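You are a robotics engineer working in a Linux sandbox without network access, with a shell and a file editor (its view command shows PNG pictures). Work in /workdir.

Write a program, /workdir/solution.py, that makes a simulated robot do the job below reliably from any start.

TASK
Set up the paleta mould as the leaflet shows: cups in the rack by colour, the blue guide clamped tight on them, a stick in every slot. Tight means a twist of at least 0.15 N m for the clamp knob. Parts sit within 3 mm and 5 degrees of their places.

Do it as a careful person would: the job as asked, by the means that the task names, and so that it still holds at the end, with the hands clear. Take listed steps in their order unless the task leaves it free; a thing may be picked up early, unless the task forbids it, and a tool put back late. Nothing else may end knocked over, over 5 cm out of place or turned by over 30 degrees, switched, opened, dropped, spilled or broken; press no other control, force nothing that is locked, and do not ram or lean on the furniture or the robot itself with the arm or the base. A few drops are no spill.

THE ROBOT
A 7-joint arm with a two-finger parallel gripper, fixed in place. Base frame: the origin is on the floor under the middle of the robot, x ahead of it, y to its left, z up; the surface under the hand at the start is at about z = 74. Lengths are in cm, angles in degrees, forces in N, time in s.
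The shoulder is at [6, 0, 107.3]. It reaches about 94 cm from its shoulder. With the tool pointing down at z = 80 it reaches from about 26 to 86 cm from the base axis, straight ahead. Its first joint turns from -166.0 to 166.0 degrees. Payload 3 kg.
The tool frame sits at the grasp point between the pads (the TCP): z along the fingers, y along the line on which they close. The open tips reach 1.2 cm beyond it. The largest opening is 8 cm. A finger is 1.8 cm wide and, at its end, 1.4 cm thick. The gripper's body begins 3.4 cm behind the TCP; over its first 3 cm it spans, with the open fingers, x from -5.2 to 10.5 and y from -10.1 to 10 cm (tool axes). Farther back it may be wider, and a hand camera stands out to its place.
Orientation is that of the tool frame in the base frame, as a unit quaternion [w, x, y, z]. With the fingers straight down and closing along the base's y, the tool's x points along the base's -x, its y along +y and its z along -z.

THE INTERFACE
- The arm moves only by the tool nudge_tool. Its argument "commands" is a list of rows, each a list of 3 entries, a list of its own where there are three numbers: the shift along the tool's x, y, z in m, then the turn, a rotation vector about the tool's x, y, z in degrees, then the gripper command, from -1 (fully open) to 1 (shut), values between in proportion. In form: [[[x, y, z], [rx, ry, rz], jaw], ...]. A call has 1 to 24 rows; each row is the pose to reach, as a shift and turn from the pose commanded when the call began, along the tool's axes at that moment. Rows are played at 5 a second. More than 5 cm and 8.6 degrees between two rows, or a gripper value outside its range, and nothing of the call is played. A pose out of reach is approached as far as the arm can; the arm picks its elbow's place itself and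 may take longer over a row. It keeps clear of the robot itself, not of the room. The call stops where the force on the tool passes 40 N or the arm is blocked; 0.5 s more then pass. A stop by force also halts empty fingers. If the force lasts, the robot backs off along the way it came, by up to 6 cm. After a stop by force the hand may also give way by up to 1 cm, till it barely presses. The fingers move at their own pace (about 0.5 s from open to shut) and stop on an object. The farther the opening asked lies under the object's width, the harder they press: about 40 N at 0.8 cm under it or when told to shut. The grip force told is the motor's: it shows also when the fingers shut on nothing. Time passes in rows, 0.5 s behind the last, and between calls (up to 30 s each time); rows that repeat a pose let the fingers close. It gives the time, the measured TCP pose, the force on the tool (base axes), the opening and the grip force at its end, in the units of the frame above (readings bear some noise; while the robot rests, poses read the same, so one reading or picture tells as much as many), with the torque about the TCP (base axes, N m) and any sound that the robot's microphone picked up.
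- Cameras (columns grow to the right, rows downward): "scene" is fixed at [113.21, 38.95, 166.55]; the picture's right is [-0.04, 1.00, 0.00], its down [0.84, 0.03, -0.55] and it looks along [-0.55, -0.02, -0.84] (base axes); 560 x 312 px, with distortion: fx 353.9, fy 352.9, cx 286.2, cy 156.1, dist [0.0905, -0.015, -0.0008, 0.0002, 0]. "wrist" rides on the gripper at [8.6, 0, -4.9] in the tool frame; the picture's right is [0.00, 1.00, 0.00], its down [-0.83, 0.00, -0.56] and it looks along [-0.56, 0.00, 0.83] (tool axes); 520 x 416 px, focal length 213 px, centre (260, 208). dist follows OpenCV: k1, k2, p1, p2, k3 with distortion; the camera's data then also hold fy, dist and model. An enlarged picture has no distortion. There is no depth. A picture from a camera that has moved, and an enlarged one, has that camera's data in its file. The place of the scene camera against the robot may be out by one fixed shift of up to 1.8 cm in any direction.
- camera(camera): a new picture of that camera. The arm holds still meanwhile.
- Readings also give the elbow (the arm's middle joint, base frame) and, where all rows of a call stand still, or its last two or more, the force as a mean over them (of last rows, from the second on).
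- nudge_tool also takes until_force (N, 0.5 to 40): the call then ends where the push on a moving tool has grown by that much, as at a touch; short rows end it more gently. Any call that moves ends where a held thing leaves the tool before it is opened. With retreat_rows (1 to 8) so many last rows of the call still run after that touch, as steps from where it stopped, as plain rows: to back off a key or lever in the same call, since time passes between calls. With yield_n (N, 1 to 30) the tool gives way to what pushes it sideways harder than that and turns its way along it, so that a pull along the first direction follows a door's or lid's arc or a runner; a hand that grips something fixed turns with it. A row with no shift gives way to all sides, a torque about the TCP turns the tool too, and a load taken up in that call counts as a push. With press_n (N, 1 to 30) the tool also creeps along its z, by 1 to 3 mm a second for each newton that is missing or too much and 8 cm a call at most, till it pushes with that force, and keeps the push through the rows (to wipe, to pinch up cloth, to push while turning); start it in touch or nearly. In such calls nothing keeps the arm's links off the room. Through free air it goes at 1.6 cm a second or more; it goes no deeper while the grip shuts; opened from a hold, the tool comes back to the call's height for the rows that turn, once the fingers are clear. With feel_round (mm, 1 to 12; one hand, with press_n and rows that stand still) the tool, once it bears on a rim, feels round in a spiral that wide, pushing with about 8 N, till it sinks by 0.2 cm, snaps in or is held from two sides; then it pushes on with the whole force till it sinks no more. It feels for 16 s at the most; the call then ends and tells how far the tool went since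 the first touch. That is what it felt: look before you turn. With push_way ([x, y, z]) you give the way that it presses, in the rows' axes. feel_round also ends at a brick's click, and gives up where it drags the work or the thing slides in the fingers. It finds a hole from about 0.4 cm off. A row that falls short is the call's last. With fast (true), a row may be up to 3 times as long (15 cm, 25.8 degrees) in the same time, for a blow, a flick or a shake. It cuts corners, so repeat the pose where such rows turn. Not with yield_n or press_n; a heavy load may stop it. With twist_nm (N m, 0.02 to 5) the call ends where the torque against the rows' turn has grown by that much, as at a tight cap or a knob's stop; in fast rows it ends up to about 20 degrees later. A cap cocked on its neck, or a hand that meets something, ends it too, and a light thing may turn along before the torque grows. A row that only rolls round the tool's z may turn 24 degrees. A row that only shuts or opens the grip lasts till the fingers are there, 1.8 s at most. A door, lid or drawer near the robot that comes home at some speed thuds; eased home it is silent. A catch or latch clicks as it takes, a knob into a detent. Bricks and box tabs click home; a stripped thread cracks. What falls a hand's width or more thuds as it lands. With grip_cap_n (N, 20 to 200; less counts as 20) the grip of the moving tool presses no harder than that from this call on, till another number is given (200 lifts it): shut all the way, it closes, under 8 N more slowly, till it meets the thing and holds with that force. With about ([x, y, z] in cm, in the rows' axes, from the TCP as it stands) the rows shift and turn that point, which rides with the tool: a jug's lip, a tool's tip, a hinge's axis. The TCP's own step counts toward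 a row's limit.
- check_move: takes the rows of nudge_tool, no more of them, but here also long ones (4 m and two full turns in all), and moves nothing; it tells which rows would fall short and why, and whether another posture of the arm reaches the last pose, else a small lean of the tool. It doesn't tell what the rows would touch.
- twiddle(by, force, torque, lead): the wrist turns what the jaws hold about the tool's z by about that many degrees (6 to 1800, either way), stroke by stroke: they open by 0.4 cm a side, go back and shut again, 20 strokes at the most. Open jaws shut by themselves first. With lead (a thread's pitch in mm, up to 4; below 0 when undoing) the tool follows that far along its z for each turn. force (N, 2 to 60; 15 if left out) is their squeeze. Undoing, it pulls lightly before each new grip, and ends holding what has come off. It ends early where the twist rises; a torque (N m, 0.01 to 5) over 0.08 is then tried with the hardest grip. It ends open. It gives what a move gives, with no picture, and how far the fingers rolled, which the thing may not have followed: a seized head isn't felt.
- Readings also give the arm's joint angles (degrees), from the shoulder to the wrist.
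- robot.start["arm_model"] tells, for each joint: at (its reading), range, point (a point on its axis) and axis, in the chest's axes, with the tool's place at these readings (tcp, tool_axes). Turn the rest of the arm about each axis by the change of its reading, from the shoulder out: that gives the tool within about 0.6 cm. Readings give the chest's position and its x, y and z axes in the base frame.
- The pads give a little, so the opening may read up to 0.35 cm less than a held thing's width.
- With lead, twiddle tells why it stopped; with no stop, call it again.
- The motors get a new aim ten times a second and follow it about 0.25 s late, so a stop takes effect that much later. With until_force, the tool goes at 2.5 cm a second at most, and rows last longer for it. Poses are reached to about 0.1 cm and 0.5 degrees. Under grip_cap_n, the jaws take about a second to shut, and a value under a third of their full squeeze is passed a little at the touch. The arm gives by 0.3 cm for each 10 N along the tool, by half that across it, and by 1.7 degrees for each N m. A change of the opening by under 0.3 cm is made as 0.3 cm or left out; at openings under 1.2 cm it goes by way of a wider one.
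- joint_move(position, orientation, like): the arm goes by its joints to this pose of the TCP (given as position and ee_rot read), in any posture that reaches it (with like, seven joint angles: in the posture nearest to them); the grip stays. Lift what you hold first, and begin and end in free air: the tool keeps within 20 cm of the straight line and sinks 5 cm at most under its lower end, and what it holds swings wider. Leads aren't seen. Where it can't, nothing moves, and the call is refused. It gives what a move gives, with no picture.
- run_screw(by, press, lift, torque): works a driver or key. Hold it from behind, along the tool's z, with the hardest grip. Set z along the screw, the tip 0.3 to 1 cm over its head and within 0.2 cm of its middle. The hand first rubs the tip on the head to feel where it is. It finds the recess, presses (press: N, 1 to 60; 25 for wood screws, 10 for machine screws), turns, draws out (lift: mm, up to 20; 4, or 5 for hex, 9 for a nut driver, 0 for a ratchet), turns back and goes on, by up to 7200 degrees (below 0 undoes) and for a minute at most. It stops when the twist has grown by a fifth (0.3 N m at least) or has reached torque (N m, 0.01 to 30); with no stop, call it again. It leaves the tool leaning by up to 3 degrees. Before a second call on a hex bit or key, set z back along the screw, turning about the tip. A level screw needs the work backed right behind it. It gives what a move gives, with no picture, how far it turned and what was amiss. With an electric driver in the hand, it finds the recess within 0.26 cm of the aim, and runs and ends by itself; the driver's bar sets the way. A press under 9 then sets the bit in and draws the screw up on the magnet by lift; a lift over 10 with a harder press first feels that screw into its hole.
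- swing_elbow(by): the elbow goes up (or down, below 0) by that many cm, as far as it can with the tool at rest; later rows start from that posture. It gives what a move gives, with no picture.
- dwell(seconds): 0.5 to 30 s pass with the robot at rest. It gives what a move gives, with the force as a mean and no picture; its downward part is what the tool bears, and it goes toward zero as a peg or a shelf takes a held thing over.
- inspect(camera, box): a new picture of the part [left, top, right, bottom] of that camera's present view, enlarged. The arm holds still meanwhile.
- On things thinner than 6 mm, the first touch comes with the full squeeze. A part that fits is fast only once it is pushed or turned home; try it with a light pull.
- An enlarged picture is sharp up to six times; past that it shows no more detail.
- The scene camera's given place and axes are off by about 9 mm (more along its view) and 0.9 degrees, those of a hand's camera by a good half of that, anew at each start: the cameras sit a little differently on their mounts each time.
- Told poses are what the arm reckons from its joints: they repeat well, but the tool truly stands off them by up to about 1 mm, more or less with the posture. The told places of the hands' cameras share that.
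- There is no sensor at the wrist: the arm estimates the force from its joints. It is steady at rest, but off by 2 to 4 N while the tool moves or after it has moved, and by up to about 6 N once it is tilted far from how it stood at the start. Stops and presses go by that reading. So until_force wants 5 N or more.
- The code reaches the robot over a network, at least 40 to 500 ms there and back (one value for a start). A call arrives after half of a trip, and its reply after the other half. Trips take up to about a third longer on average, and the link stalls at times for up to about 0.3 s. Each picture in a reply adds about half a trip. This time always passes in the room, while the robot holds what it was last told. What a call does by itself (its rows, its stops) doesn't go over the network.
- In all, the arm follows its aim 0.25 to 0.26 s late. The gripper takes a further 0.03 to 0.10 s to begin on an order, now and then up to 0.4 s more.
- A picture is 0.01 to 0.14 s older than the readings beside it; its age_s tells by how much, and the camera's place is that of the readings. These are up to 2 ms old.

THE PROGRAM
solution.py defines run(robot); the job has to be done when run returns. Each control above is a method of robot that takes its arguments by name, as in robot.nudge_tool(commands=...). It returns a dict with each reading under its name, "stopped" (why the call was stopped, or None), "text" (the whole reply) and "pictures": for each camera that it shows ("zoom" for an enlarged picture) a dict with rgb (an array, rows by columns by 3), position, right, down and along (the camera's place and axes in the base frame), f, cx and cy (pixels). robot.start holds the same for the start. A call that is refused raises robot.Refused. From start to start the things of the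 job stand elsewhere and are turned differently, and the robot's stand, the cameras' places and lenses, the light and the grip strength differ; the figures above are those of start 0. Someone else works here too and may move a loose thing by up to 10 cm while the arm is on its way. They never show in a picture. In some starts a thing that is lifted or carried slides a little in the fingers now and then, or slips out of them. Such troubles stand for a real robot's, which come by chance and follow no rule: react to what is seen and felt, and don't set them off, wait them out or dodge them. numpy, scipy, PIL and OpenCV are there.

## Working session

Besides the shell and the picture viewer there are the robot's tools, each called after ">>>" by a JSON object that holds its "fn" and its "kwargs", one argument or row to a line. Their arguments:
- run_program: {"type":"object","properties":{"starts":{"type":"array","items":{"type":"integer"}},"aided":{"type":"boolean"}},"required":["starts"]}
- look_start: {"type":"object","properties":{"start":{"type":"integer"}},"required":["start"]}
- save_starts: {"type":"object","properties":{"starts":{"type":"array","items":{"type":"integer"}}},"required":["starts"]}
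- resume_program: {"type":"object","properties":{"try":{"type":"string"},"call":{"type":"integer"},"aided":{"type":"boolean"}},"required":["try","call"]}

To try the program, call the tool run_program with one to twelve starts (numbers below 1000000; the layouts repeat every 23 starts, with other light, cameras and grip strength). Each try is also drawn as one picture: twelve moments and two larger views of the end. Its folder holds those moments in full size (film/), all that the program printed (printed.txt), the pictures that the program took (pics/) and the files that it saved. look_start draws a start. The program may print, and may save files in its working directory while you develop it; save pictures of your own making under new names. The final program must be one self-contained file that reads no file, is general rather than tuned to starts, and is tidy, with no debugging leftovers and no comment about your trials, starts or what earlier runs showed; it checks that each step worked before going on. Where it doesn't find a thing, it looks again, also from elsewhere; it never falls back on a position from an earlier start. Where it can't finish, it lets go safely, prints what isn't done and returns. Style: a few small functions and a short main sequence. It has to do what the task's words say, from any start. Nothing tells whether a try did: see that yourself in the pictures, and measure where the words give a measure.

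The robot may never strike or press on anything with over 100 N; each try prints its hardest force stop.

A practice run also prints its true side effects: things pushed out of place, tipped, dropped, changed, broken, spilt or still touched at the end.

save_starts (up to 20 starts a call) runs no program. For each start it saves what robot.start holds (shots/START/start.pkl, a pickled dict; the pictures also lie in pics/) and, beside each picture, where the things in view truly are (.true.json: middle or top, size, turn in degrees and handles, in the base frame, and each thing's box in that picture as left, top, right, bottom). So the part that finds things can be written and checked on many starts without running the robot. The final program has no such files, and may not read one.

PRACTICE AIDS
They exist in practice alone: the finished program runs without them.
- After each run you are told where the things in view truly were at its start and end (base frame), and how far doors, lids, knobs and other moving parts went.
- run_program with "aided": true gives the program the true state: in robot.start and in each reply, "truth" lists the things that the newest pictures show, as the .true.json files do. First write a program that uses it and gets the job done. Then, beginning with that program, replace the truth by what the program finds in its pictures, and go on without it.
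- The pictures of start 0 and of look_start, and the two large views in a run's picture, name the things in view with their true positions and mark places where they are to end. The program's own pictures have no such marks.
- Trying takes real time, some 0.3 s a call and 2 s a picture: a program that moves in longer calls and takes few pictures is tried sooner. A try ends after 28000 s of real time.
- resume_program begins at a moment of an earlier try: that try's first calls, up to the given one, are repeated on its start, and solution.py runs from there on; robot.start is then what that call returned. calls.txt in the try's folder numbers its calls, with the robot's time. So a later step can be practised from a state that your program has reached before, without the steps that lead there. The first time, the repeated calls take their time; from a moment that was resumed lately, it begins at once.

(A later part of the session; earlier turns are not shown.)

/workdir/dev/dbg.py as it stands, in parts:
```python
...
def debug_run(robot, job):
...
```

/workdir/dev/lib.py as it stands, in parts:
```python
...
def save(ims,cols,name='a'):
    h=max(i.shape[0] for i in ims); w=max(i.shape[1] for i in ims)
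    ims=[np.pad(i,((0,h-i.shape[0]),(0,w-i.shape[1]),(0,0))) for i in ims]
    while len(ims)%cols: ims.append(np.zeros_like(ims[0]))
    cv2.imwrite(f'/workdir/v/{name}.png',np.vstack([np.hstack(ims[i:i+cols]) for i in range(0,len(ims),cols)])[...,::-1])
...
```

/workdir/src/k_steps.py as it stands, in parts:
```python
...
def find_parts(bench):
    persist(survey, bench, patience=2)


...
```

View /workdir/v/a.png

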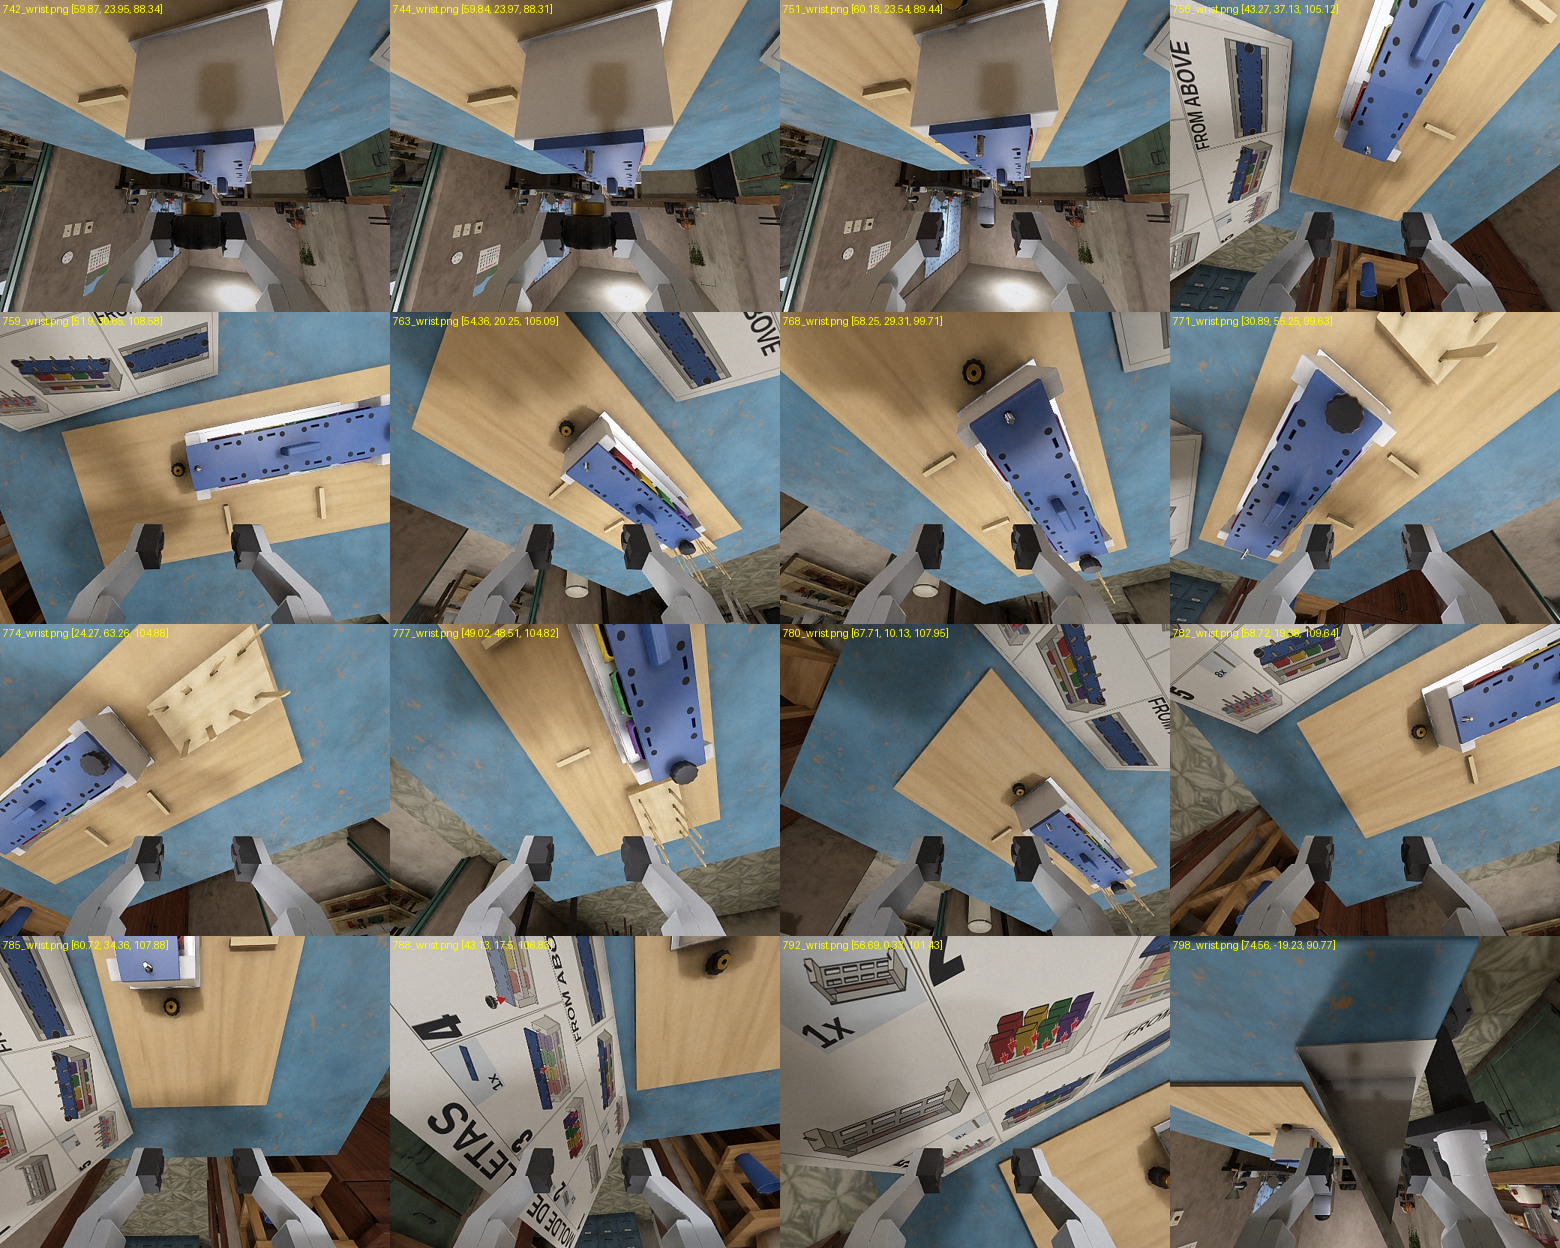

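```bash
cd /workdir && cat > dev/t21.py <<'E'

def job(bench):
    find_parts(bench)

def run(robot):
    debug_run(robot, job)
E
dev/mk t21; python3 - <<'E'
from PIL import Image
im=Image.new('RGB',(1560,832))
for i,n in enumerate((731,737,743,745,752,744)):
    im.paste(Image.open(f'runs/070_start1035/pics/{n}_{"zoom" if n!=744 else "wrist"}.png').convert('RGB'),(i%3*520,i//3*416))
im.save('v/a.png')
E
```

```text
(no output)
```

>>> {"fn": "run_program", "kwargs": {
  "starts": [1035],
  "aided": true
}}

```text
start 1035: the program ran to its end; ended at 54 s after 35 calls; force stops 0; side effects: none; picture: runs/071_start1035/film.png
truly, at the start (base frame, cm): red paleta cup middle [65.9, 23.5, 79.6], turned -87.0 degrees; paleta stick middle [31.7, 63.5, 80.9], turned 135.0 degrees; red paleta cup middle [88.3, 18.8, 75.1], turned 40.0 degrees; paleta stick middle [27.5, 59.3, 80.9], turned 135.0 degrees; yellow paleta cup middle [54.5, 26.4, 79.6], turned -139.0 degrees; paleta stick middle [28.8, 66.5, 80.9], turned 135.0 degrees; yellow paleta cup middle [73.5, 44.7, 79.6], turned -25.0 degrees; paleta stick middle [24.5, 62.3, 80.9], turned 135.0 degrees; green paleta cup middle [76.4, 33.9, 79.6], turned 3.0 degrees; paleta stick middle [25.8, 69.5, 80.9], turned 135.0 degrees; green paleta cup middle [62.2, 15.5, 79.6], turned -15.0 degrees; paleta stick middle [21.5, 65.2, 80.9], turned 135.0 degrees; purple paleta cup middle [60.8, 31.8, 79.6], turned 135.0 degrees; paleta stick middle [22.8, 72.4, 80.9], turned 135.0 degrees; purple paleta cup middle [75.7, 22.0, 79.6], turned 150.0 degrees; paleta stick middle [18.6, 68.2, 80.9], turned 135.0 degrees
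truly, at the end (base frame, cm): red paleta cup middle [65.9, 23.5, 79.6], turned -87.0 degrees; paleta stick middle [31.7, 63.5, 80.9], turned 135.0 degrees; red paleta cup middle [88.3, 18.8, 75.1], turned 40.0 degrees; paleta stick middle [27.5, 59.3, 80.9], turned 135.0 degrees; yellow paleta cup middle [54.5, 26.4, 79.6], turned -139.0 degrees; paleta stick middle [28.8, 66.5, 80.9], turned 135.0 degrees; yellow paleta cup middle [73.5, 44.7, 79.6], turned -25.0 degrees; paleta stick middle [24.5, 62.3, 80.9], turned 135.0 degrees; green paleta cup middle [76.4, 33.9, 79.6], turned 3.0 degrees; paleta stick middle [25.8, 69.5, 80.9], turned 135.0 degrees; green paleta cup middle [62.2, 15.5, 79.6], turned -15.0 degrees; paleta stick middle [21.5, 65.2, 80.9], turned 135.0 degrees; purple paleta cup middle [60.8, 31.8, 79.6], turned 135.0 degrees; paleta stick middle [22.8, 72.4, 80.9], turned 135.0 degrees; purple paleta cup middle [75.7, 22.0, 79.6], turned 150.0 degrees; paleta stick middle [18.6, 68.2, 80.9], turned 135.0 degrees
```

```bash
cd /workdir && cp final_v5.py solution.py && ls runs | tail -1
```

```text
071_start1035
```

View /workdir/v/a.png

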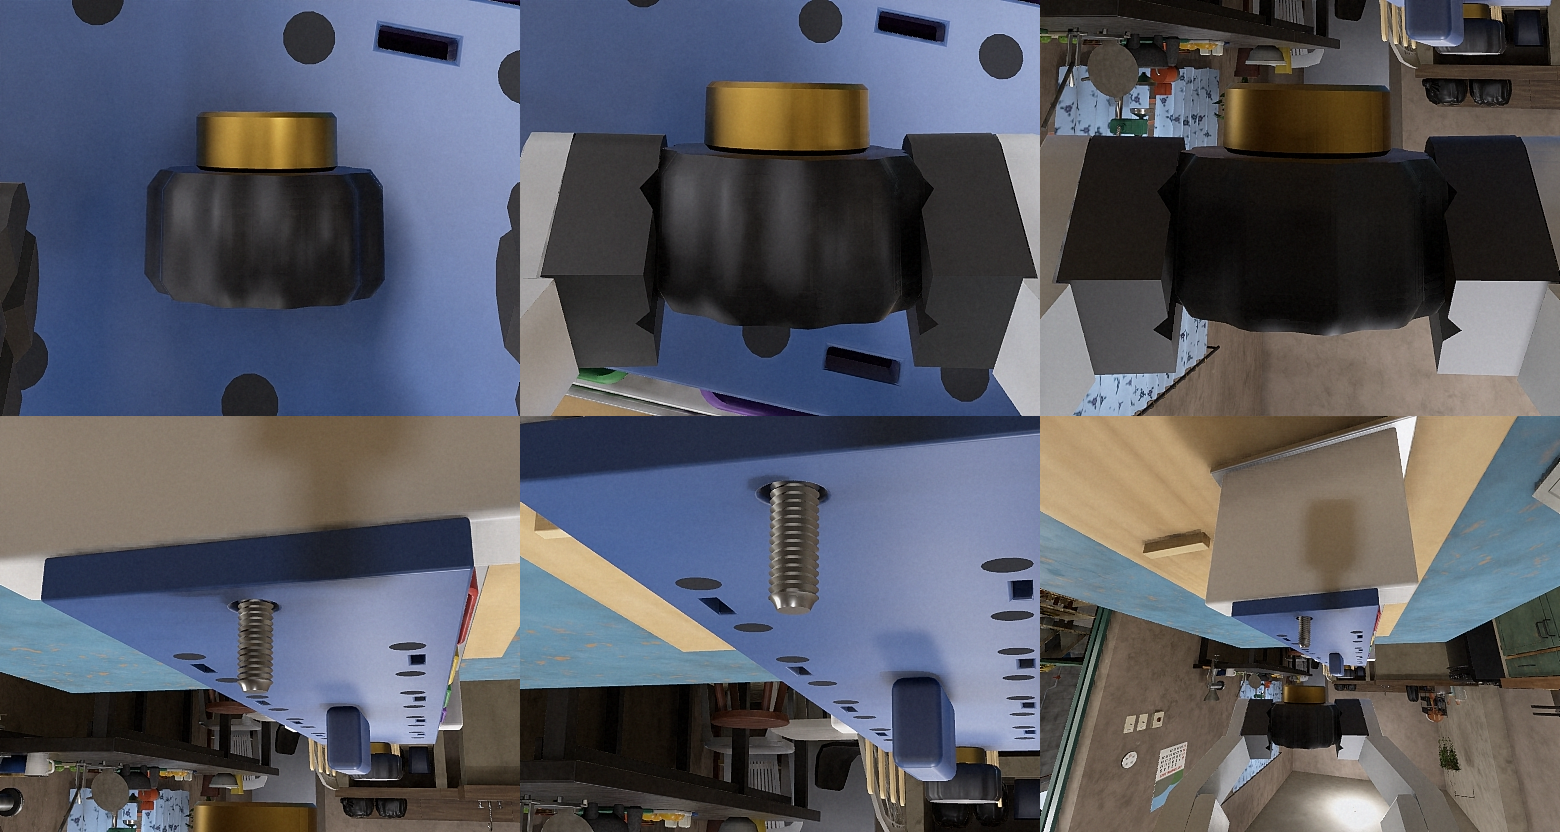

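```bash
cd /workdir && cmp solution.py final_v5.py && echo same && wc -l solution.py && ls && ls runs | tail -20 && free -m
```

```text
same
2338 solution.py
dev
final_v1.py
final_v2.py
final_v3.py
final_v4.py
final_v5.py
pics
runs
shots
solution.py
src
src_bak1
src_bak2
src_bak3
src_bak4
src_bak5
src_bak6
src_old1
start0
v
069_start1029
069_start1030
069_start1031
069_start1032
069_start1033
069_start1037
069_start1038
070_start1033
070_start1034
070_start1035
070_start1036
070_start1039
070_start1040
070_start1041
070_start1042
070_start1043
070_start1044
070_start1045
070_start1046
071_start1035
               total        used        free      shared  buff/cache   available
Mem:            3984         403        3291          13         569        3580
Swap:              0           0           0
```

```bash
cd /workdir && wc -l src/* && cat src/h_find.py
```

```text
    89 src/a_geom.py
    74 src/b_parts.py
   233 src/c_arm.py
   213 src/d_see.py
   161 src/e_survey.py
   248 src/f_things.py
   127 src/f_u_sticks.py
   161 src/g_bench.py
   236 src/h_find.py
   241 src/i_plan.py
   307 src/j_handle.py
   276 src/k_steps.py
    19 src/z_main.py
  2385 total


# ---------------------------------------------------------------- finding everything

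RACK_VIEWS = [((8, 0, 3), 28, 0, 0), ((8, -7, 3), 26, 60, 0), ((8, 7, 3), 26, -60, 0), ((6, 0, 3), 30, 0, -22)]
WIDE_VIEWS = [((14, 20, 0), 34, -50, -5), ((14, 16, 0), 34, 50, -5),
              ((5, -28, 3), 34, 65, -5), ((5, -32, 3), 34, 0, -12), ((5, -34, 3), 34, -65, -5)]
FAR_VIEWS = [((x, y, 0), 40, yaw, -8) for x, y in ((15, -45), (20, -5), (15, 40), (-12, 25)) for yaw in (-45, 45)]
CLOSE_VIEWS = [(-55, 0), (0, -25), (55, 0), (100, 15), (140, 0), (-110, 15)]
RACK_SHARE = 0.42


def tour(bench, stands):
    for point, distance, yaw, lean in stands:
        yield bench.view_of(carry(bench.board, point), distance, yaw, lean)


def first_look(bench):
    """Places the board and the leaflet roughly, by the scene camera or else by the hand's from high up; gives that view."""
    arm = bench.arm
    arm.straighten()
    for bearing in (None, 45, 0, 90):
        if bearing is not None:
            arm.rise(max(126 - arm.pose[2, 3], 0))
            arm.line(downward(carry(turn(z=bearing), (62, 0, 126)), bearing, -24))
        for camera in ("scene", "wrist")[:1 if bearing is None else 2]:
            view = arm.look(camera)
            bench.board = bench.rack = find_board(view)
            bench.leaflet = None if bench.board is None else find_leaflet(view, bench.board)
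            if bench.leaflet is not None:
                bench.holder = bench.board @ shift(*HOLDER_PLACE)
                return view
    raise Trouble("the board and the leaflet were not found")


def measure_guide(bench):
    """Tours the board and calibrates the hand camera on the guide; gives the guide's pose and the views."""
    arm, near = bench.arm, bench.board @ shift(*GUIDE_PLACE)
    for _ in range(3):
        dotted, guesses, views, arm.skew["wrist"] = [], [], [], np.eye(4)
        for view in tour(bench, RACK_VIEWS + WIDE_VIEWS):
            if not views:
                balance(view, bench.board)
            views.append(view)
            guess = spot_guide(view, near) if view.sees(carry(near, DOTS)).mean() > 0.9 else None
            if guess is not None:
                dotted.append(arm.zoom(view, carry(guess, 1.15 * DOTS), 12))
                guesses.append(match_dots(dotted[-1], guess))
        guide = calibrate(arm, dotted, guesses, [])
        guide = None if guide is None else calibrate(arm, dotted, [guide] * len(dotted), views)
        keep('dotted', *dotted), keep('wide', *views), LOG.update(guide=guide)
        if guide is not None:
            return guide, views
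    raise Trouble("the guide was not found")


def measure_fixtures(bench, first, views):
    """Measures board, rack, holder and leaflet, and corrects the scene camera's place by them."""
    arm, rough = bench.arm, bench.board
    guesses = [rough @ shift(x, y) for x in (-2, 0, 2) for y in np.arange(-7.5, 8, 2.5)]
    bench.board = best_fit(views, guesses, fixed(BOARD_EDGES, "warm"), (2, 2, 0, 0, 0, 2), (3, 1.5, 0.8, 0.4, 0.2))[0]
    guesses = [bench.board @ shift(*HOLDER_PLACE) @ shift(y=y) for y in np.arange(-2, 2.1, 0.5)]
    bench.holder = best_fit(views, guesses, fixed(HOLDER_EDGES), (1, 1, 0, 0, 0, 2), (0.8, 0.4, 0.2))[0]
    bench.rack, share = find_rack(views[:len(RACK_VIEWS)], bench.board)
    if share < RACK_SHARE:
        measure_rack(bench)
    rack_edges, scene = carry(inv(bench.board) @ bench.rack, RACK_EDGES), arm.look("scene")
    balance(scene, bench.board)
    seen, _ = best_fit([scene, arm.zoom(scene, carry(bench.rack, RACK_EDGES), 20)], [rough, bench.board],
                       lambda view, pose: [(BOARD_EDGES, "warm"), (rack_edges, "any")], (2, 2, 3, 1, 1, 1), (1.5, 1, 0.5, 0.3, 0.2))
    arm.skew["scene"] = inv(scene.told) @ bench.board @ inv(seen) @ scene.pose
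    bench.leaflet = fit([first] + views[-3:], bench.board @ inv(rough) @ bench.leaflet, fixed(LEAFLET_EDGES),
                        (2, 2, 0, 0, 0, 4), (2.5, 1.5, 0.8, 0.4))[0]
    keep('scene', first, scene)
    note('board', pz(bench.board), 'rack', pz(inv(bench.board) @ bench.rack), share, 'skew', pz(arm.skew['wrist']), 'leaflet', pz(inv(bench.board) @ bench.leaflet), 'holder', pz(inv(bench.board) @ bench.holder))


def covered(bench):
    return any(guide.done for guide in bench.all(GUIDE))


def measure_rack(bench):
    """Finds the rack anew, from several sides."""
    views = list(tour(bench, RACK_VIEWS))
    pose, share = (find_covered_rack if covered(bench) else find_rack)(views, bench.rack)
    keep('racks', *views)
    note('RACK', share, pz(inv(bench.rack) @ pose))
    if share < RACK_SHARE - 0.1:
        raise Trouble("the rack was not found")
    bench.move_rack(pose)


def sight_rack(bench, spots=()):
    """Whether the rack is still in its place, as seen from where the hand is; measures it closely at the spots.

    Its rounded edges make it look a little small, so a fit to both ends leaves the height free.
    """
    view, shape = bench.arm.look(), covered_rack_shape if covered(bench) else rack_shape
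    pose, share = fit([view], bench.rack, shape, (0.3, 0.3, 0, 0, 0, 0.5), (0.6, 0.4, 0.25, 0.15, 0.1))
    note('sight', share, pz(inv(bench.rack) @ pose)[[0, 1, 5]])
    if share < RACK_SHARE - 0.07 or apart(pose, bench.rack) > 0.4:
        return False
    if spots:
        close = [bench.arm.zoom(view, carry(bench.rack, points), 15) for points in spots]
        pose, _ = fit(close, bench.rack, shape, (0.15, 0.15, 0.2 * (len(spots) > 1), 0, 0, 0.3), (0.3, 0.2, 0.12, 0.08))
        note('close', pz(inv(bench.rack) @ pose)[[0, 1, 5]])
        bench.move_rack(shift(z=bench.rack[2, 3] - pose[2, 3]) @ pose)
    return True


def seek(bench, thing, views, middle, half, ruled_out=()):
    """Puts a thing where the views show it best, if they do; a faint stick will do as a lead, or after searches in vain.

    A cup may lie where one of another colour stood, unless that one has been seen there since.
    """
    thing.pose, kind = None, thing.kind
    boxes = bench.obstacles()
    doubtful = [cup for cup in bench.all(CUP) if kind is CUP and cup.material != thing.material and not (cup.sure or cup.done)]
    others = [other for other in bench.all(kind) if other.pose is not None and other not in doubtful]
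    taken = [box(other.pose, *kind.boxes[0]) for other in others] + list(ruled_out)
    if kind is GUIDE:
        fits = search_guide(views, thing, level(middle, heading(bench.rack[:3, 0])), half)
    elif kind is STICK:
        walls = [box(bench.holder, *HOLDER), box(bench.rack, (-4.5, -15.3, 0), (4.5, 15.3, 10))]
        fits = search_stick(views, boxes, walls, taken + [box(bench.board, *corners) for corners in SUPPORTS], middle, half)
    else:
        floors = boxes[:2] + [box(bench.rack, *RACK_BOXES[1]), box(bench.holder, *HOLDER)]
        floors += [box(guide.pose, *GUIDE.boxes[0]) for guide in bench.all(GUIDE) if guide.pose is not None]
        fits = search(views, thing, floors, bench.obstacles(*doubtful)[2:] + taken, middle, half)
    fits = [(score, pose) for score, pose in fits
            if clearance(boxes, [shift(z=-0.6) @ pose], kind.balls)[0] < 0 < distance_to(taken, carry(pose, kind.middle))
            and all(kind.depth(carry(inv(other.pose) @ pose, kind.inside)).max() < 0.2 for other in others)
            and all(shows_apart(views, thing, pose, twin) for twin in others if kind is CUP and twin.material == thing.material)]
    for seat in bench.free_seats(thing):
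        if np.abs(carry(bench.rack, seat[:3, 3]) - middle)[:2].max() < half:
            score, pose = settle(views, thing.seated, bench.rack @ seat, (0.15, 0.15, 0.5, 1, 1, 1))
            fits.append((score + 0.05, pose))
    score, pose = max(fits, key=lambda found: found[0], default=(0.0, None))
    note('seek', thing.material, half, score, None if pose is None else pz(inv(bench.rack) @ pose))
    if score > kind.least - (0.18 if half > 10 else 0.05 * min(thing.searches, 2)) * (kind is STICK):
        thing.pose = pose
    return thing.pose is not None


def read_pockets(bench):
    """Measures the sticks that stand in the holder; one that should be there and is not is astray. Gives the views."""
    points = carry(bench.holder, [(x, y, z) for x, y in POCKETS for z in (3, STICK_LENGTH)])
    views = bench.views_of(bench.holder, points, (-70, -25, 25, 70), 5)
    poses = []
    for x, y in POCKETS:
        guesses = [bench.holder @ shift(x, y) @ turn(y=lean) for lean in (-1.5, 0, 1.5)]
        pose, share = best_fit(views, guesses, Thing(STICK, "any").shape, (0.1, 0.1, 0.05, 1.5, 1.5, 1), (0.4, 0.25, 0.15, 0.1, 0.07), shift(z=1.5))
        note('pocket', share, pz(inv(bench.holder @ shift(x, y)) @ pose))
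        if share > 0.35:
            poses.append(pose)
    keep('pockets', *views)
    for stick in sorted(bench.all(STICK), key=lambda stick: stick.astray):
        if stick.astray or not (stick.done or stick.fallen or stick.lost):
            poses.sort(key=lambda pose: 0 if stick.astray else -apart(pose, stick.pose))
            stick.sure = bool(poses) and (stick.astray or apart(poses[-1], stick.pose) < 1)
            stick.pose, stick.astray = poses.pop() if stick.sure else stick.pose, not stick.sure
    return views


def inspect_round(bench, thing, ruled_out):
    """Looks at a thing's place from several sides and follows it if it is near by; True once it is measured."""
    origin, wide = thing.middle, []
    for attempt in range(4):
        pose, middle, wide, close = thing.pose, thing.middle, wide[:4], []
        frame = ring(8, 8, 0, 8) if thing.kind is STICK else 1.25 * (carry(pose, thing.kind.corners) - middle)
        for yaw, lean in CLOSE_VIEWS[:6 if thing.kind is STICK else 3]:
            view = bench.view_of(middle, 22, yaw, lean, None if thing.kind is STICK else thing)
            wide += [view] * (lean <= 0)
            close.append(bench.arm.zoom(view, middle + frame, 12))
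        keep('located', *close), keep('around', *wide[-4:])
        if seek(bench, thing, close, middle, 7, ruled_out):
            if np.linalg.norm(thing.middle - middle) < 1.5:
                return True
            if thing.kind is STICK:
                continue
        elif attempt:
            ruled_out.append(box(pose, thing.kind.low, thing.kind.high))
        if not seek(bench, thing, wide, origin, 20, ruled_out):
            break
    return False


def locate(bench, thing):
    """Finds a thing from close by: where it was last, else anywhere on the table."""
    lead = thing.pose
    thing.astray, thing.lost = thing.astray or thing.lost, False
    if thing.kind is STICK and apart(lead, bench.holder) < 22 and (thing.astray or not thing.fallen):
        views = read_pockets(bench)
        if thing.sure:
            return
        if not seek(bench, thing, views, carry(bench.holder, 3 * Z), 10):
            thing.pose = lead
    thing.astray, ruled_out = True, []
    try:
        for stands in (None, RACK_VIEWS[1:3] + WIDE_VIEWS, FAR_VIEWS):
            if stands:
                views = list(tour(bench, stands)) + [bench.arm.look("scene")]
                seek(bench, thing, views, carry(bench.board, (8, 0, 0)), 62, ruled_out)
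            if thing.pose is not None and inspect_round(bench, thing, ruled_out):
                thing.sure, thing.astray = True, False
                return
    finally:
        if thing.pose is None:
            thing.pose = lead
    thing.pose, thing.astray, thing.lost, thing.searches = lead, False, True, thing.searches + 1
    raise Lost(f"a {thing.name} was not found")


def survey(bench):
    """Finds the fixtures and lists the loose parts."""
    first = first_look(bench)
    guide, views = measure_guide(bench)
    measure_fixtures(bench, first, views)
    bench.things = [Thing(GUIDE, "blue", guide)] + [Thing(STICK, "stick", bench.holder @ shift(x, y)) for x, y in POCKETS]
    bench.things[0].sure = True
    note('guide', pz(inv(bench.rack) @ guide))
    for thing in [Thing(CUP, colour) for colour in 2 * COLOURS] + [Thing(KNOB, "knob") for _ in STUDS]:
        bench.things.append(thing)
        seen, middle = (views[-3:], (5, -33, 0)) if thing.kind is CUP else (views[:-3], (15, 18, 0))
        thing.astray = not seek(bench, thing, seen, carry(bench.board, middle), 32)
        thing.sure = thing.kind is CUP and not thing.astray and thing.pose[2, 2] > 0.9
    checkpoint(bench, 'survey')
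    return True


def take_stock(bench, wanted=None):
    """Finds whatever has strayed, and the wanted thing if its pose is not sure."""
    for thing in bench.things:
        if thing.astray or (thing is wanted and not thing.sure):
            locate(bench, thing)
    return True
```

```bash
cd /workdir && cat src/f_things.py && cat dev/lib.py && cat dev/o35.py
```

```text
# ---------------------------------------------------------------- loose parts

Hold = namedtuple("Hold", "pose width cost final drop", defaults=(False, 0.0))


class Kind:
    """A kind of part: its convex bodies, the ways it can lie, its seats in the rack and how many sides look alike.

    Least is the score at which it counts as seen, grip the force to hold it, hover the height from which it is lowered.
    """

    def __init__(self, name, bodies, rests, seats, sides, cell, least, grip=0, hover=0.0, marks=None):
        self.name, self.bodies, self.seats, self.sides, self.marks = name, bodies, seats, sides, marks
        self.least, self.grip, self.hover, self.holds = least, grip, hover, []
        self.likes = [turn(z=360 * k / sides) for k in range(sides)]
        self.boxes = [(corners.min(0), corners.max(0)) for corners, _ in bodies]
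        self.corners = np.concatenate([corners for corners, _ in bodies])
        self.low, self.high = self.corners.min(0), self.corners.max(0)
        self.middle = (self.low + self.high) / 2
        self.faces = ConvexHull(self.corners).equations
        points = self.middle + grid(*[np.arange(-k, k + 1) * cell for k in ((self.high - self.middle) / cell + 2).astype(int)]).reshape(-1, 3)
        depth = self.depth(points)
        deep = depth > min(0.2, depth.max() / 2)
        self.inside, self.shell = points[deep], points[(depth < -0.4) & (depth > -0.4 - cell)]
        self.balls = np.concatenate([np.column_stack([points, depth])[deep][::2], np.pad(self.corners[::2], ((0, 0), (0, 1)))])
        self.rests = [shift(*-carry(rest, self.middle)[:2], -carry(rest, self.corners)[:, 2].min()) @ rest for rest in rests]

    def depth(self, points):
        """How far inside the part the points lie."""
        return -(points @ self.faces[:, :3].T + self.faces[:, 3]).max(-1)

    def add_holds(self, yaw, width, heights, tilts, backs, cost=0.0, final=False):
        """Ways to grip across a width: tilted from the part's axis, and drawn back toward the fingertips."""
        hand = hand_balls(width + 2 * MARGIN)
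        for height, tilt, back in itertools.product(heights, tilts, backs):
            for tilt in {tilt, -tilt}:
                pose = downward((0, 0, height), yaw, tilt) @ shift(z=-back)
                bite = max(self.depth(carry(pose, (0, 0, z))) - 0.4 * z for z in (0.2, 0.6, 1.0))
                if bite > 0 and clearance([box(np.eye(4), *corners) for corners in self.boxes], [pose], hand)[0] > 0.25:
                    self.holds.append(Hold(pose, width, cost + 0.2 * back + ramp(bite, 0.6, 0), final))


def lolly(start):
    """The corners of a stick from that far above its lower end."""
    corners = carry(shift(z=STICK_LENGTH / 2) @ turn(y=90), prism(STICK_LENGTH / 2, 0.5, 0.5, -0.1, 0.1))
    return np.maximum(corners, (-1, -1, start))


def low_holds(yaw, width, ground):
    """Pinches of a lying stick, fingertips on the ground; it is let go well over the guide and slides home."""
    for height, tilt, level_ in itertools.product((1.0, 3.0, 5.0, 7.0, 8.7, 10.4), (42, 50, 58, 66, 90), (13.2, 17.0)):
        final = tilt < 70 and level_ - height < 7.3
        if final or level_ < 14:
            yield Hold(downward((*ground, height), yaw, tilt) @ shift(*-FINGERTIP), width,
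                       abs(tilt - 50) / 40 + abs(height - 9) / 8 + level_ / 13, final, level_ - height)


CUP = Kind("cup", [(np.concatenate([ring(0.93, 2.25, 0, 0.3), ring(1.23, 2.55, 8.8, 0.4)]), None)],
           [turn(), turn(y=91.8), turn(x=91.8), turn(x=180)], [shift(x, y, CUP_SEAT) for x, y in PLACES],
           sides=2, cell=0.8, least=0.7, grip=20, hover=10.0, marks=loop(ring(1.1, 2.4, 8.8, 0.25)))
CUP.add_holds(90, 2.5, (7.8, 7.2), (0, 12, 24), (0, 0.6), final=True)
CUP.add_holds(90, 2.5, (7.8, 7.2), (35, 45, 55, 65), (0, 0.6))
CUP.add_holds(0, 5.1, (7.8, 7.2), (0, 12, 24, 35, 45, 55, 65), (0, 0.6), 0.2)
CUP.add_holds(90, 2.4, (2.0, 4.4, 6.5), (60, 75, 90, 105, 120, 135), (0.6, 1.5, 2.1), 0.2)
CUP.add_holds(0, 4.9, (2.0, 4.4, 6.5), (60, 75, 90, 105, 120, 135), (0.3, 0.7), 0.2)
KNOB = Kind("knob", [(lathe((1.3, 0.65), (1.42, 0.85), (1.42, 1.9), (1.25, 2.1)), "black"), (lathe((0.9, 0), (0.9, 0.65)), "brass")],
            [turn(), turn(y=90), turn(x=180), turn(y=58.5)], [shift(0, y, THREAD_START) for y in STUDS],
            sides=24, cell=0.5, least=0.55, grip=200, hover=2.5)
KNOB.add_holds(0, 2.8, (1.4,), (0,), (0.25,), final=True)
KNOB.add_holds(0, 2.8, (1.4,), (15, 28, 40, 48), (0.25, 0.6), 0.3, final=True)
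KNOB.add_holds(0, 2.8, (1.4,), (48, 62, 75, 90, 105, 118, 132, 140, 152, 180), (0.25, 0.6, 1.0), 0.3)
GUIDE = Kind("guide", [(prism(3.4, 15.3, 0.05, -GUIDE_THICK, 0), None), (prism(0.55, 2.2, 0.2, 0, 2.2), None)],
             [turn()], [shift(z=GUIDE_TOP)], sides=1, cell=1.0, least=0.5, grip=200, hover=13.0,
             marks=np.concatenate([loop(ring(0.385, 0.385, 0, 0.385, 10) + dot) for dot in DOTS]))
GUIDE.add_holds(0, 4.4, (1.5,), (0, 12, 24), (0,), final=True)
GUIDE.add_holds(180, 4.4, (1.5,), (0, 12, 24), (0,), final=True)
STICK = Kind("stick", [(lolly(0), None)], [turn(y=90)], [shift(x, y, STICK_SEAT) for x, y in PLACES],
             sides=2, cell=0.5, least=0.6, grip=40, hover=GUIDE_TOP - STICK_SEAT + 2)
STICK.likes += [like @ shift(z=STICK_LENGTH) @ turn(x=180) for like in STICK.likes]
STICK.holds += [Hold(downward((0, y, STICK_LENGTH - 0.3), 90, tilt), 0.2, abs(y), True) for y in (0, 0.3, -0.3) for tilt in (0, 14, -14)]
STICK.holds += [Hold(downward((0, 0, STICK_LENGTH - 0.4), yaw, tilt), width, 2.0, True, 1.0)
                for yaw, width in ((0, 1.0), (90, 0.2)) for tilt in (0, 14, 28, -14, -28)]
STICK.holds += [*low_holds(0, 1.0, (0.1, 0)), *low_holds(90, 0.2, (0, 0.4))]
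STUB = Kind("stick", [(lolly(GUIDE_TOP - STICK_SEAT), None)], [], [], sides=2, cell=0.5, least=0.5)


class Thing:
    """One loose part: where it is thought to be, and its seat in the rack once it is there."""

    def __init__(self, kind, material, pose=None):
        self.kind, self.material, self.pose = kind, material, pose
        self.name = f"{material} cup" if kind is CUP else kind.name
        self.in_hand = self.seat = None
        self.sure = self.astray = self.lost = self.straight = False
        self.searches = self.setbacks = 0

    @property
    def done(self):
        return self.seat is not None

    @property
    def fallen(self):
        return self.kind is STICK and self.pose[2, 2] < 0.99

    @property
    def middle(self):
        return carry(self.pose, self.kind.middle)

    @property
    def seated(self):
        """What shows of it in its seat."""
        return Thing(STUB, self.material) if self.kind is STICK else self

    def bodies(self, view, pose):
        """Its bodies with their materials, the farthest from the camera first."""
        eye = carry(inv(pose), view.pose[:3, 3])
        return sorted([(corners, material or self.material) for corners, material in self.kind.bodies],
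                      key=lambda body: -np.linalg.norm(body[0].mean(0) - eye))

    def shape(self, view, pose):
        edges = [(silhouette(view, pose, corners), material) for corners, material in self.bodies(view, pose)]
        if self.kind is KNOB:
            (far, material), (near, _) = edges
            edges[0] = far[beyond(view.project(carry(pose, near[:, 0])), view.project(carry(pose, far.mean(1)))) > 0], material
        if self.kind.marks is not None and angle(carry(inv(pose), view.pose[:3, 3]) - self.kind.marks[0, 0], Z) < 75:
            edges.append((self.kind.marks, "dark"))
        return edges


def beyond(corners, pixels):
    """How far the pixels lie outside the convex hull of the corners, which may all be one point."""
    sides = ConvexHull(np.concatenate([corners, corners[0] + 0.01 * np.eye(2)]), qhull_options="QJ").equations
    return (pixels @ sides[:, :2].T + sides[:, 2]).max(1)


def ground(boxes, points):
    """The height of the highest level top under each point."""
    height = np.zeros(points.shape[:-1])
    for pose, half in boxes:
        over = (np.abs((points - pose[:3, 3]) @ pose[:3, :2]) < half[:2]).all(-1)
        height = np.where(over & (pose[2, 2] > 0.99), np.maximum(height, pose[2, 3] + half[2]), height)
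    return height


def evidence(view, material, points):
    """How much the picture shows the material at the points, and where no other cup is in the way."""
    value = view.sample(view.tint(material), points)
    return value, view.sees(points) & (view.sample(view.tint("cup"), points) - value < 0.5)


def agreement(views, thing, pose):
    """From 0 to 1, how well the thing's image at the pose covers its colours; None where no view can tell."""
    middle, span = carry(pose, thing.kind.middle), np.linalg.norm(thing.kind.high - thing.kind.middle) + 1
    shared = total = 0.0
    for view in views:
        across = unit(np.cross(middle - view.pose[:3, 3], view.pose[:3, 1]))
        down = unit(np.cross(middle - view.pose[:3, 3], across))
        points = middle + grid(*[np.linspace(-span, span, 70)] * 2).reshape(-1, 2) @ [across, down]
        pixels, drawn, near = view.project(points), np.full(len(points), -1), False
        bodies = thing.bodies(view, pose)
        for i, (corners, _) in enumerate(bodies):
            outside = beyond(view.project(carry(pose, corners)), pixels) / view.scale(middle)
            drawn, near = np.where(outside < 0, i, drawn), near | (outside < 0.6)
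        open_ = near & evidence(view, thing.material, points)[1]
        if open_.sum() > 0.3 * near.sum():
            for i, (_, material) in enumerate(bodies):
                value, mask = view.sample(view.tint(material), points[open_]), drawn[open_] == i
                shared, total = shared + 2 * value[mask].sum(), total + value.sum() + mask.sum()
    return shared / total if total else None


def shows_apart(views, thing, pose, twin):
    """Whether some view shows the thing at that pose outside the image of its twin."""
    points, corners, shares = carry(pose, thing.kind.inside), carry(twin.pose, twin.kind.corners), []
    for view in views:
        outside = beyond(view.project(corners), view.project(points)) > 0.4 * view.scale(twin.middle) if view.sees(corners).any() else True
        shares.append((view.sample(view.tint(thing.material), points) * (view.sees(points) & outside)).mean())
    return max(shares) > 0.3


def settle(views, thing, pose, spread, reaches=(0.8, 0.5, 0.3, 0.2, 0.12)):
    """Fits a thing to the pictures, with the spread along level axes (x along a lying thing); gives a score and the pose.

    Shadows have a knob's colour, so a knob also has to show its edges.
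    """
    about = inv(pose) @ level(carry(pose, thing.kind.middle), heading(pose[:3, 2]))
    pose, share = fit(views, pose, thing.shape, spread, reaches, about)
    crisp = 0.4 + 0.6 * ramp(share, 0.15, 0.32) if thing.kind is KNOB else 1.0
    return crisp * (agreement(views, thing, pose) or 0.0), pose


def search_guide(views, guide, near, half):
    """Scores and poses for the ways the guide could lie within half of near."""
    fits = []
    for height in (-0.4, 0.8, 2.0, 3.8, 7.0, GUIDE_TOP, 12.3):
        pose, score = spot(views, "blue", shift(z=BOARD_HEIGHT + height - near[2, 3]) @ near, (6.8, 30.6), half + 17, np.arange(-90, 90, 3))
        if score > 0.12:
            score, pose = settle(views, guide, pose, (0.6, 0.6, 0.8, 5, 5, 5), (1.0, 0.8, 0.5, 0.3, 0.2, 0.12))
            fits.append(((score + fit(views, pose, fixed(GUIDE.marks, "dark"), [0.01] * 6, [0.12])[1]) / 2, pose))
    return fits


def carve(views, material, flat, floor, others):
    """For each of the LEVELS over each point of flat, how surely all views show the material there."""
    space = flat[:, :, None] + LEVELS[:, None] * Z
    shown, seen = np.zeros((2, *space.shape[:-1]))
    for view in views:
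        value, open_ = evidence(view, material, space)
        shown, seen = shown + value * open_, seen + open_
    filled = (shown / np.maximum(seen, 2)) ** 3 * (space[..., 2] > floor[..., None])
    busy = filled > 0.05
    filled[busy] *= distance_to(others, space[busy]) > 0.5
    return filled


def lay_out(kind, rest, filled, corner, spots):
    """For each yaw of a part that rests so, how well it fills the carved space at the best spot, and that pose; the best first."""
    ways = []
    for yaw in np.arange(0, 360 / kind.sides if abs(rest[2, 2]) > 0.9 else 360, 30):
        scores = 0
        for points, sign in ((kind.inside, 1), (kind.shell[::3], -1)):
            cells = np.round((spots[:, None] + carry(turn(z=yaw) @ rest, points) - corner) / CELL).astype(int)
            scores = scores + sign * filled[tuple(np.moveaxis(np.clip(cells, 0, np.array(filled.shape) - 1), -1, 0))].mean(-1)
        ways.append((scores.max(), level(spots[scores.argmax()], yaw) @ rest))
    return sorted(ways, key=lambda way: -way[0])


def search(views, thing, floors, others, middle, half):
    """Scores and poses for the best ways a thing could rest within half of the middle."""
    corner = np.array([*middle[:2] - half, BOARD_HEIGHT - TABLE_DROP - CELL / 2])
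    flat = corner + grid(*[np.arange(0, 2 * half, CELL)] * 2, [0.0])[:, :, 0]
    floor = ground(floors, flat)
    slabs = [carve(views, thing.material, flat[row:row + 16], floor[row:row + 16], others) for row in range(0, len(flat), 16)]
    filled = np.concatenate(slabs) * (floor > 0)[..., None]
    heap = (filled * (corner[2] + LEVELS < floor[..., None] + thing.kind.high.max() + 0.5)).sum(2)
    heap = cv2.GaussianBlur(heap, (0, 0), 2) - cv2.GaussianBlur(heap, (0, 0), 7)
    peaks, guesses = np.argwhere((heap == cv2.dilate(heap, np.ones((9, 9)))) & (heap > 0.1)), []
    for peak, rest in itertools.product(peaks[np.argsort(-heap[tuple(peaks.T)])[:10]], thing.kind.rests):
        cells = tuple(np.clip(peak + grid(*[np.arange(-5, 6)] * 2).reshape(-1, 2), 0, len(flat) - 1).T)
        ways = lay_out(thing.kind, rest, filled, corner, np.column_stack([flat[cells][:, :2], floor[cells]]))
        guesses += [(score * 0.9 ** rank, pose) for rank, (score, pose) in enumerate(ways)]
    guesses.sort(key=lambda guess: -guess[0])
    fits = [settle(views, thing, pose, (1, 1, 0.05, 0, 0, 20)) for score, pose in guesses[:24] if score > 0.25 * guesses[0][0]]
    fits = sorted([(score - 0.03 * (0.1 < abs(pose[2, 2]) < 0.9), pose) for score, pose in fits], key=lambda found: -found[0])
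    leaning = [settle(views, thing, pose, (1, 1, 1, 20, 20, 20), (1.2, 1.2, 0.8, 0.8, 0.5, 0.3, 0.2, 0.12)) for _, pose in fits[:4]]
    return fits + [(score - 0.06, pose) for score, pose in leaning]
import glob, pickle, json, sys, numpy as np, cv2
np.set_printoptions(suppress=True,linewidth=170,precision=2)
for f in sorted(glob.glob('/workdir/src/[a-y]_*.py')): exec(compile(open(f).read(),f,'exec'))
sys.path.insert(0,'/workdir/dev')
import shots
class Still:
    def __init__(s,n): s.start=shots.start(n)
def true_rack(n):
    o,U,V=shots.board(n); return level(o+[0,0,75.2],heading(V))
def draw(im,view,pose,edges,c=(255,0,255),k=1):
    for e in (view.project(carry(pose,edges))+.5)*k-.5:
        if np.abs(e).max()<5000: cv2.line(im,tuple((e[0]*16).astype(int)),tuple((e[1]*16).astype(int)),c,1,cv2.LINE_AA,4)
def big(view,k=1): return cv2.resize(view.rgb,None,fx=k,fy=k,interpolation=cv2.INTER_CUBIC if k>=1 else cv2.INTER_AREA)
def save(ims,cols,name='a'):
    h=max(i.shape[0] for i in ims); w=max(i.shape[1] for i in ims)
    ims=[np.pad(i,((0,h-i.shape[0]),(0,w-i.shape[1]),(0,0))) for i in ims]
    while len(ims)%cols: ims.append(np.zeros_like(ims[0]))
    cv2.imwrite(f'/workdir/v/{name}.png',np.vstack([np.hstack(ims[i:i+cols]) for i in range(0,len(ims),cols)])[...,::-1])
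def pz(P): return np.r_[P[:3,3],rotvec(P)].round(2)
def note(*a): print(*a)
def load(path):
    L=pickle.load(open(path,'rb'))
    class A: pass
    arm=A(); arm.skew=L['skew']; arm.gain=L['gain']; arm.mounts=L['mounts']
    def mk(d):
        v=View.__new__(View); v.__dict__.update(d); v.arm=arm; v.tints={}; return v
    for k,x in list(L.items()):
        if isinstance(x,list) and x and isinstance(x[0],dict) and 'rgb' in x[0]: L[k]=[mk(d) for d in x]
    L['arm']=arm
    return L
def pics(run,arm,pat='*_wrist'):
    """Views from a try's pics folder (tool pose from the mount)."""
    out=[]
    mount=np.mean(arm.mounts,0); mount[:3,:3]=Rotation.from_matrix(mount[:3,:3]).as_matrix()
    for f in sorted(glob.glob(f'/workdir/runs/{run}/pics/{pat}.json')):
        p=json.load(open(f)); p=p.get('camera',p) if isinstance(p.get('camera'),dict) else p
        p['rgb']=cv2.imread(f[:-4]+'png')[...,::-1].copy()
        arm.pose=camera_pose(p)@inv(mount); arm.width=getattr(arm,'width',2.5)
        v=View(arm,'scene' if 'scene' in f else 'wrist',p); v.name=f.split('/')[-1][:-5]; out.append(v)
    return out
def keep(*a): pass
import sys,re; sys.path.insert(0,'/workdir/dev')
from lib import *
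import lib
K={k.name:k for k in (CUP,KNOB,GUIDE,STICK)}
def bench_cp(run,name):
    D=pickle.load(open(f'runs/{run}/{name}.cp','rb'))
    arm=Arm.__new__(Arm); arm.__dict__.update(D['arm']); arm.linkage=Linkage(D['start'])
    b=Bench.__new__(Bench); b.aim,b.snags=arm.pose,[]; b.__dict__.update(D['bench']); b.arm,b.held,b.hold,b.things=arm,None,None,[]
    b.board=D['bench'].get('board',b.rack)
    for d in D['things']:
        t=Thing(K[d['kind']],d['material']); old=d.pop('done',None); t.__dict__.update(d,kind=K[d['kind']]); b.things.append(t)
        if old: t.seat=min(t.kind.seats,key=lambda s:apart(b.rack@s,t.pose))
    return b
if __name__=='__main__':
  lib.note=lambda *a:print('   ',*[round(x,2) if isinstance(x,float) else x for x in a])
  for run in sys.argv[1:]:
    b=bench_cp(run,'survey'); L=load(f'runs/{run}/log.pkl'); print(run)
    knobs=b.all(KNOB)
    for k in knobs: k.pose=None
    for k in knobs+[Thing(KNOB,'knob')]: seek(b,k,L['wide'][-9:-3],carry(b.board,(15,18,0)),32)
```

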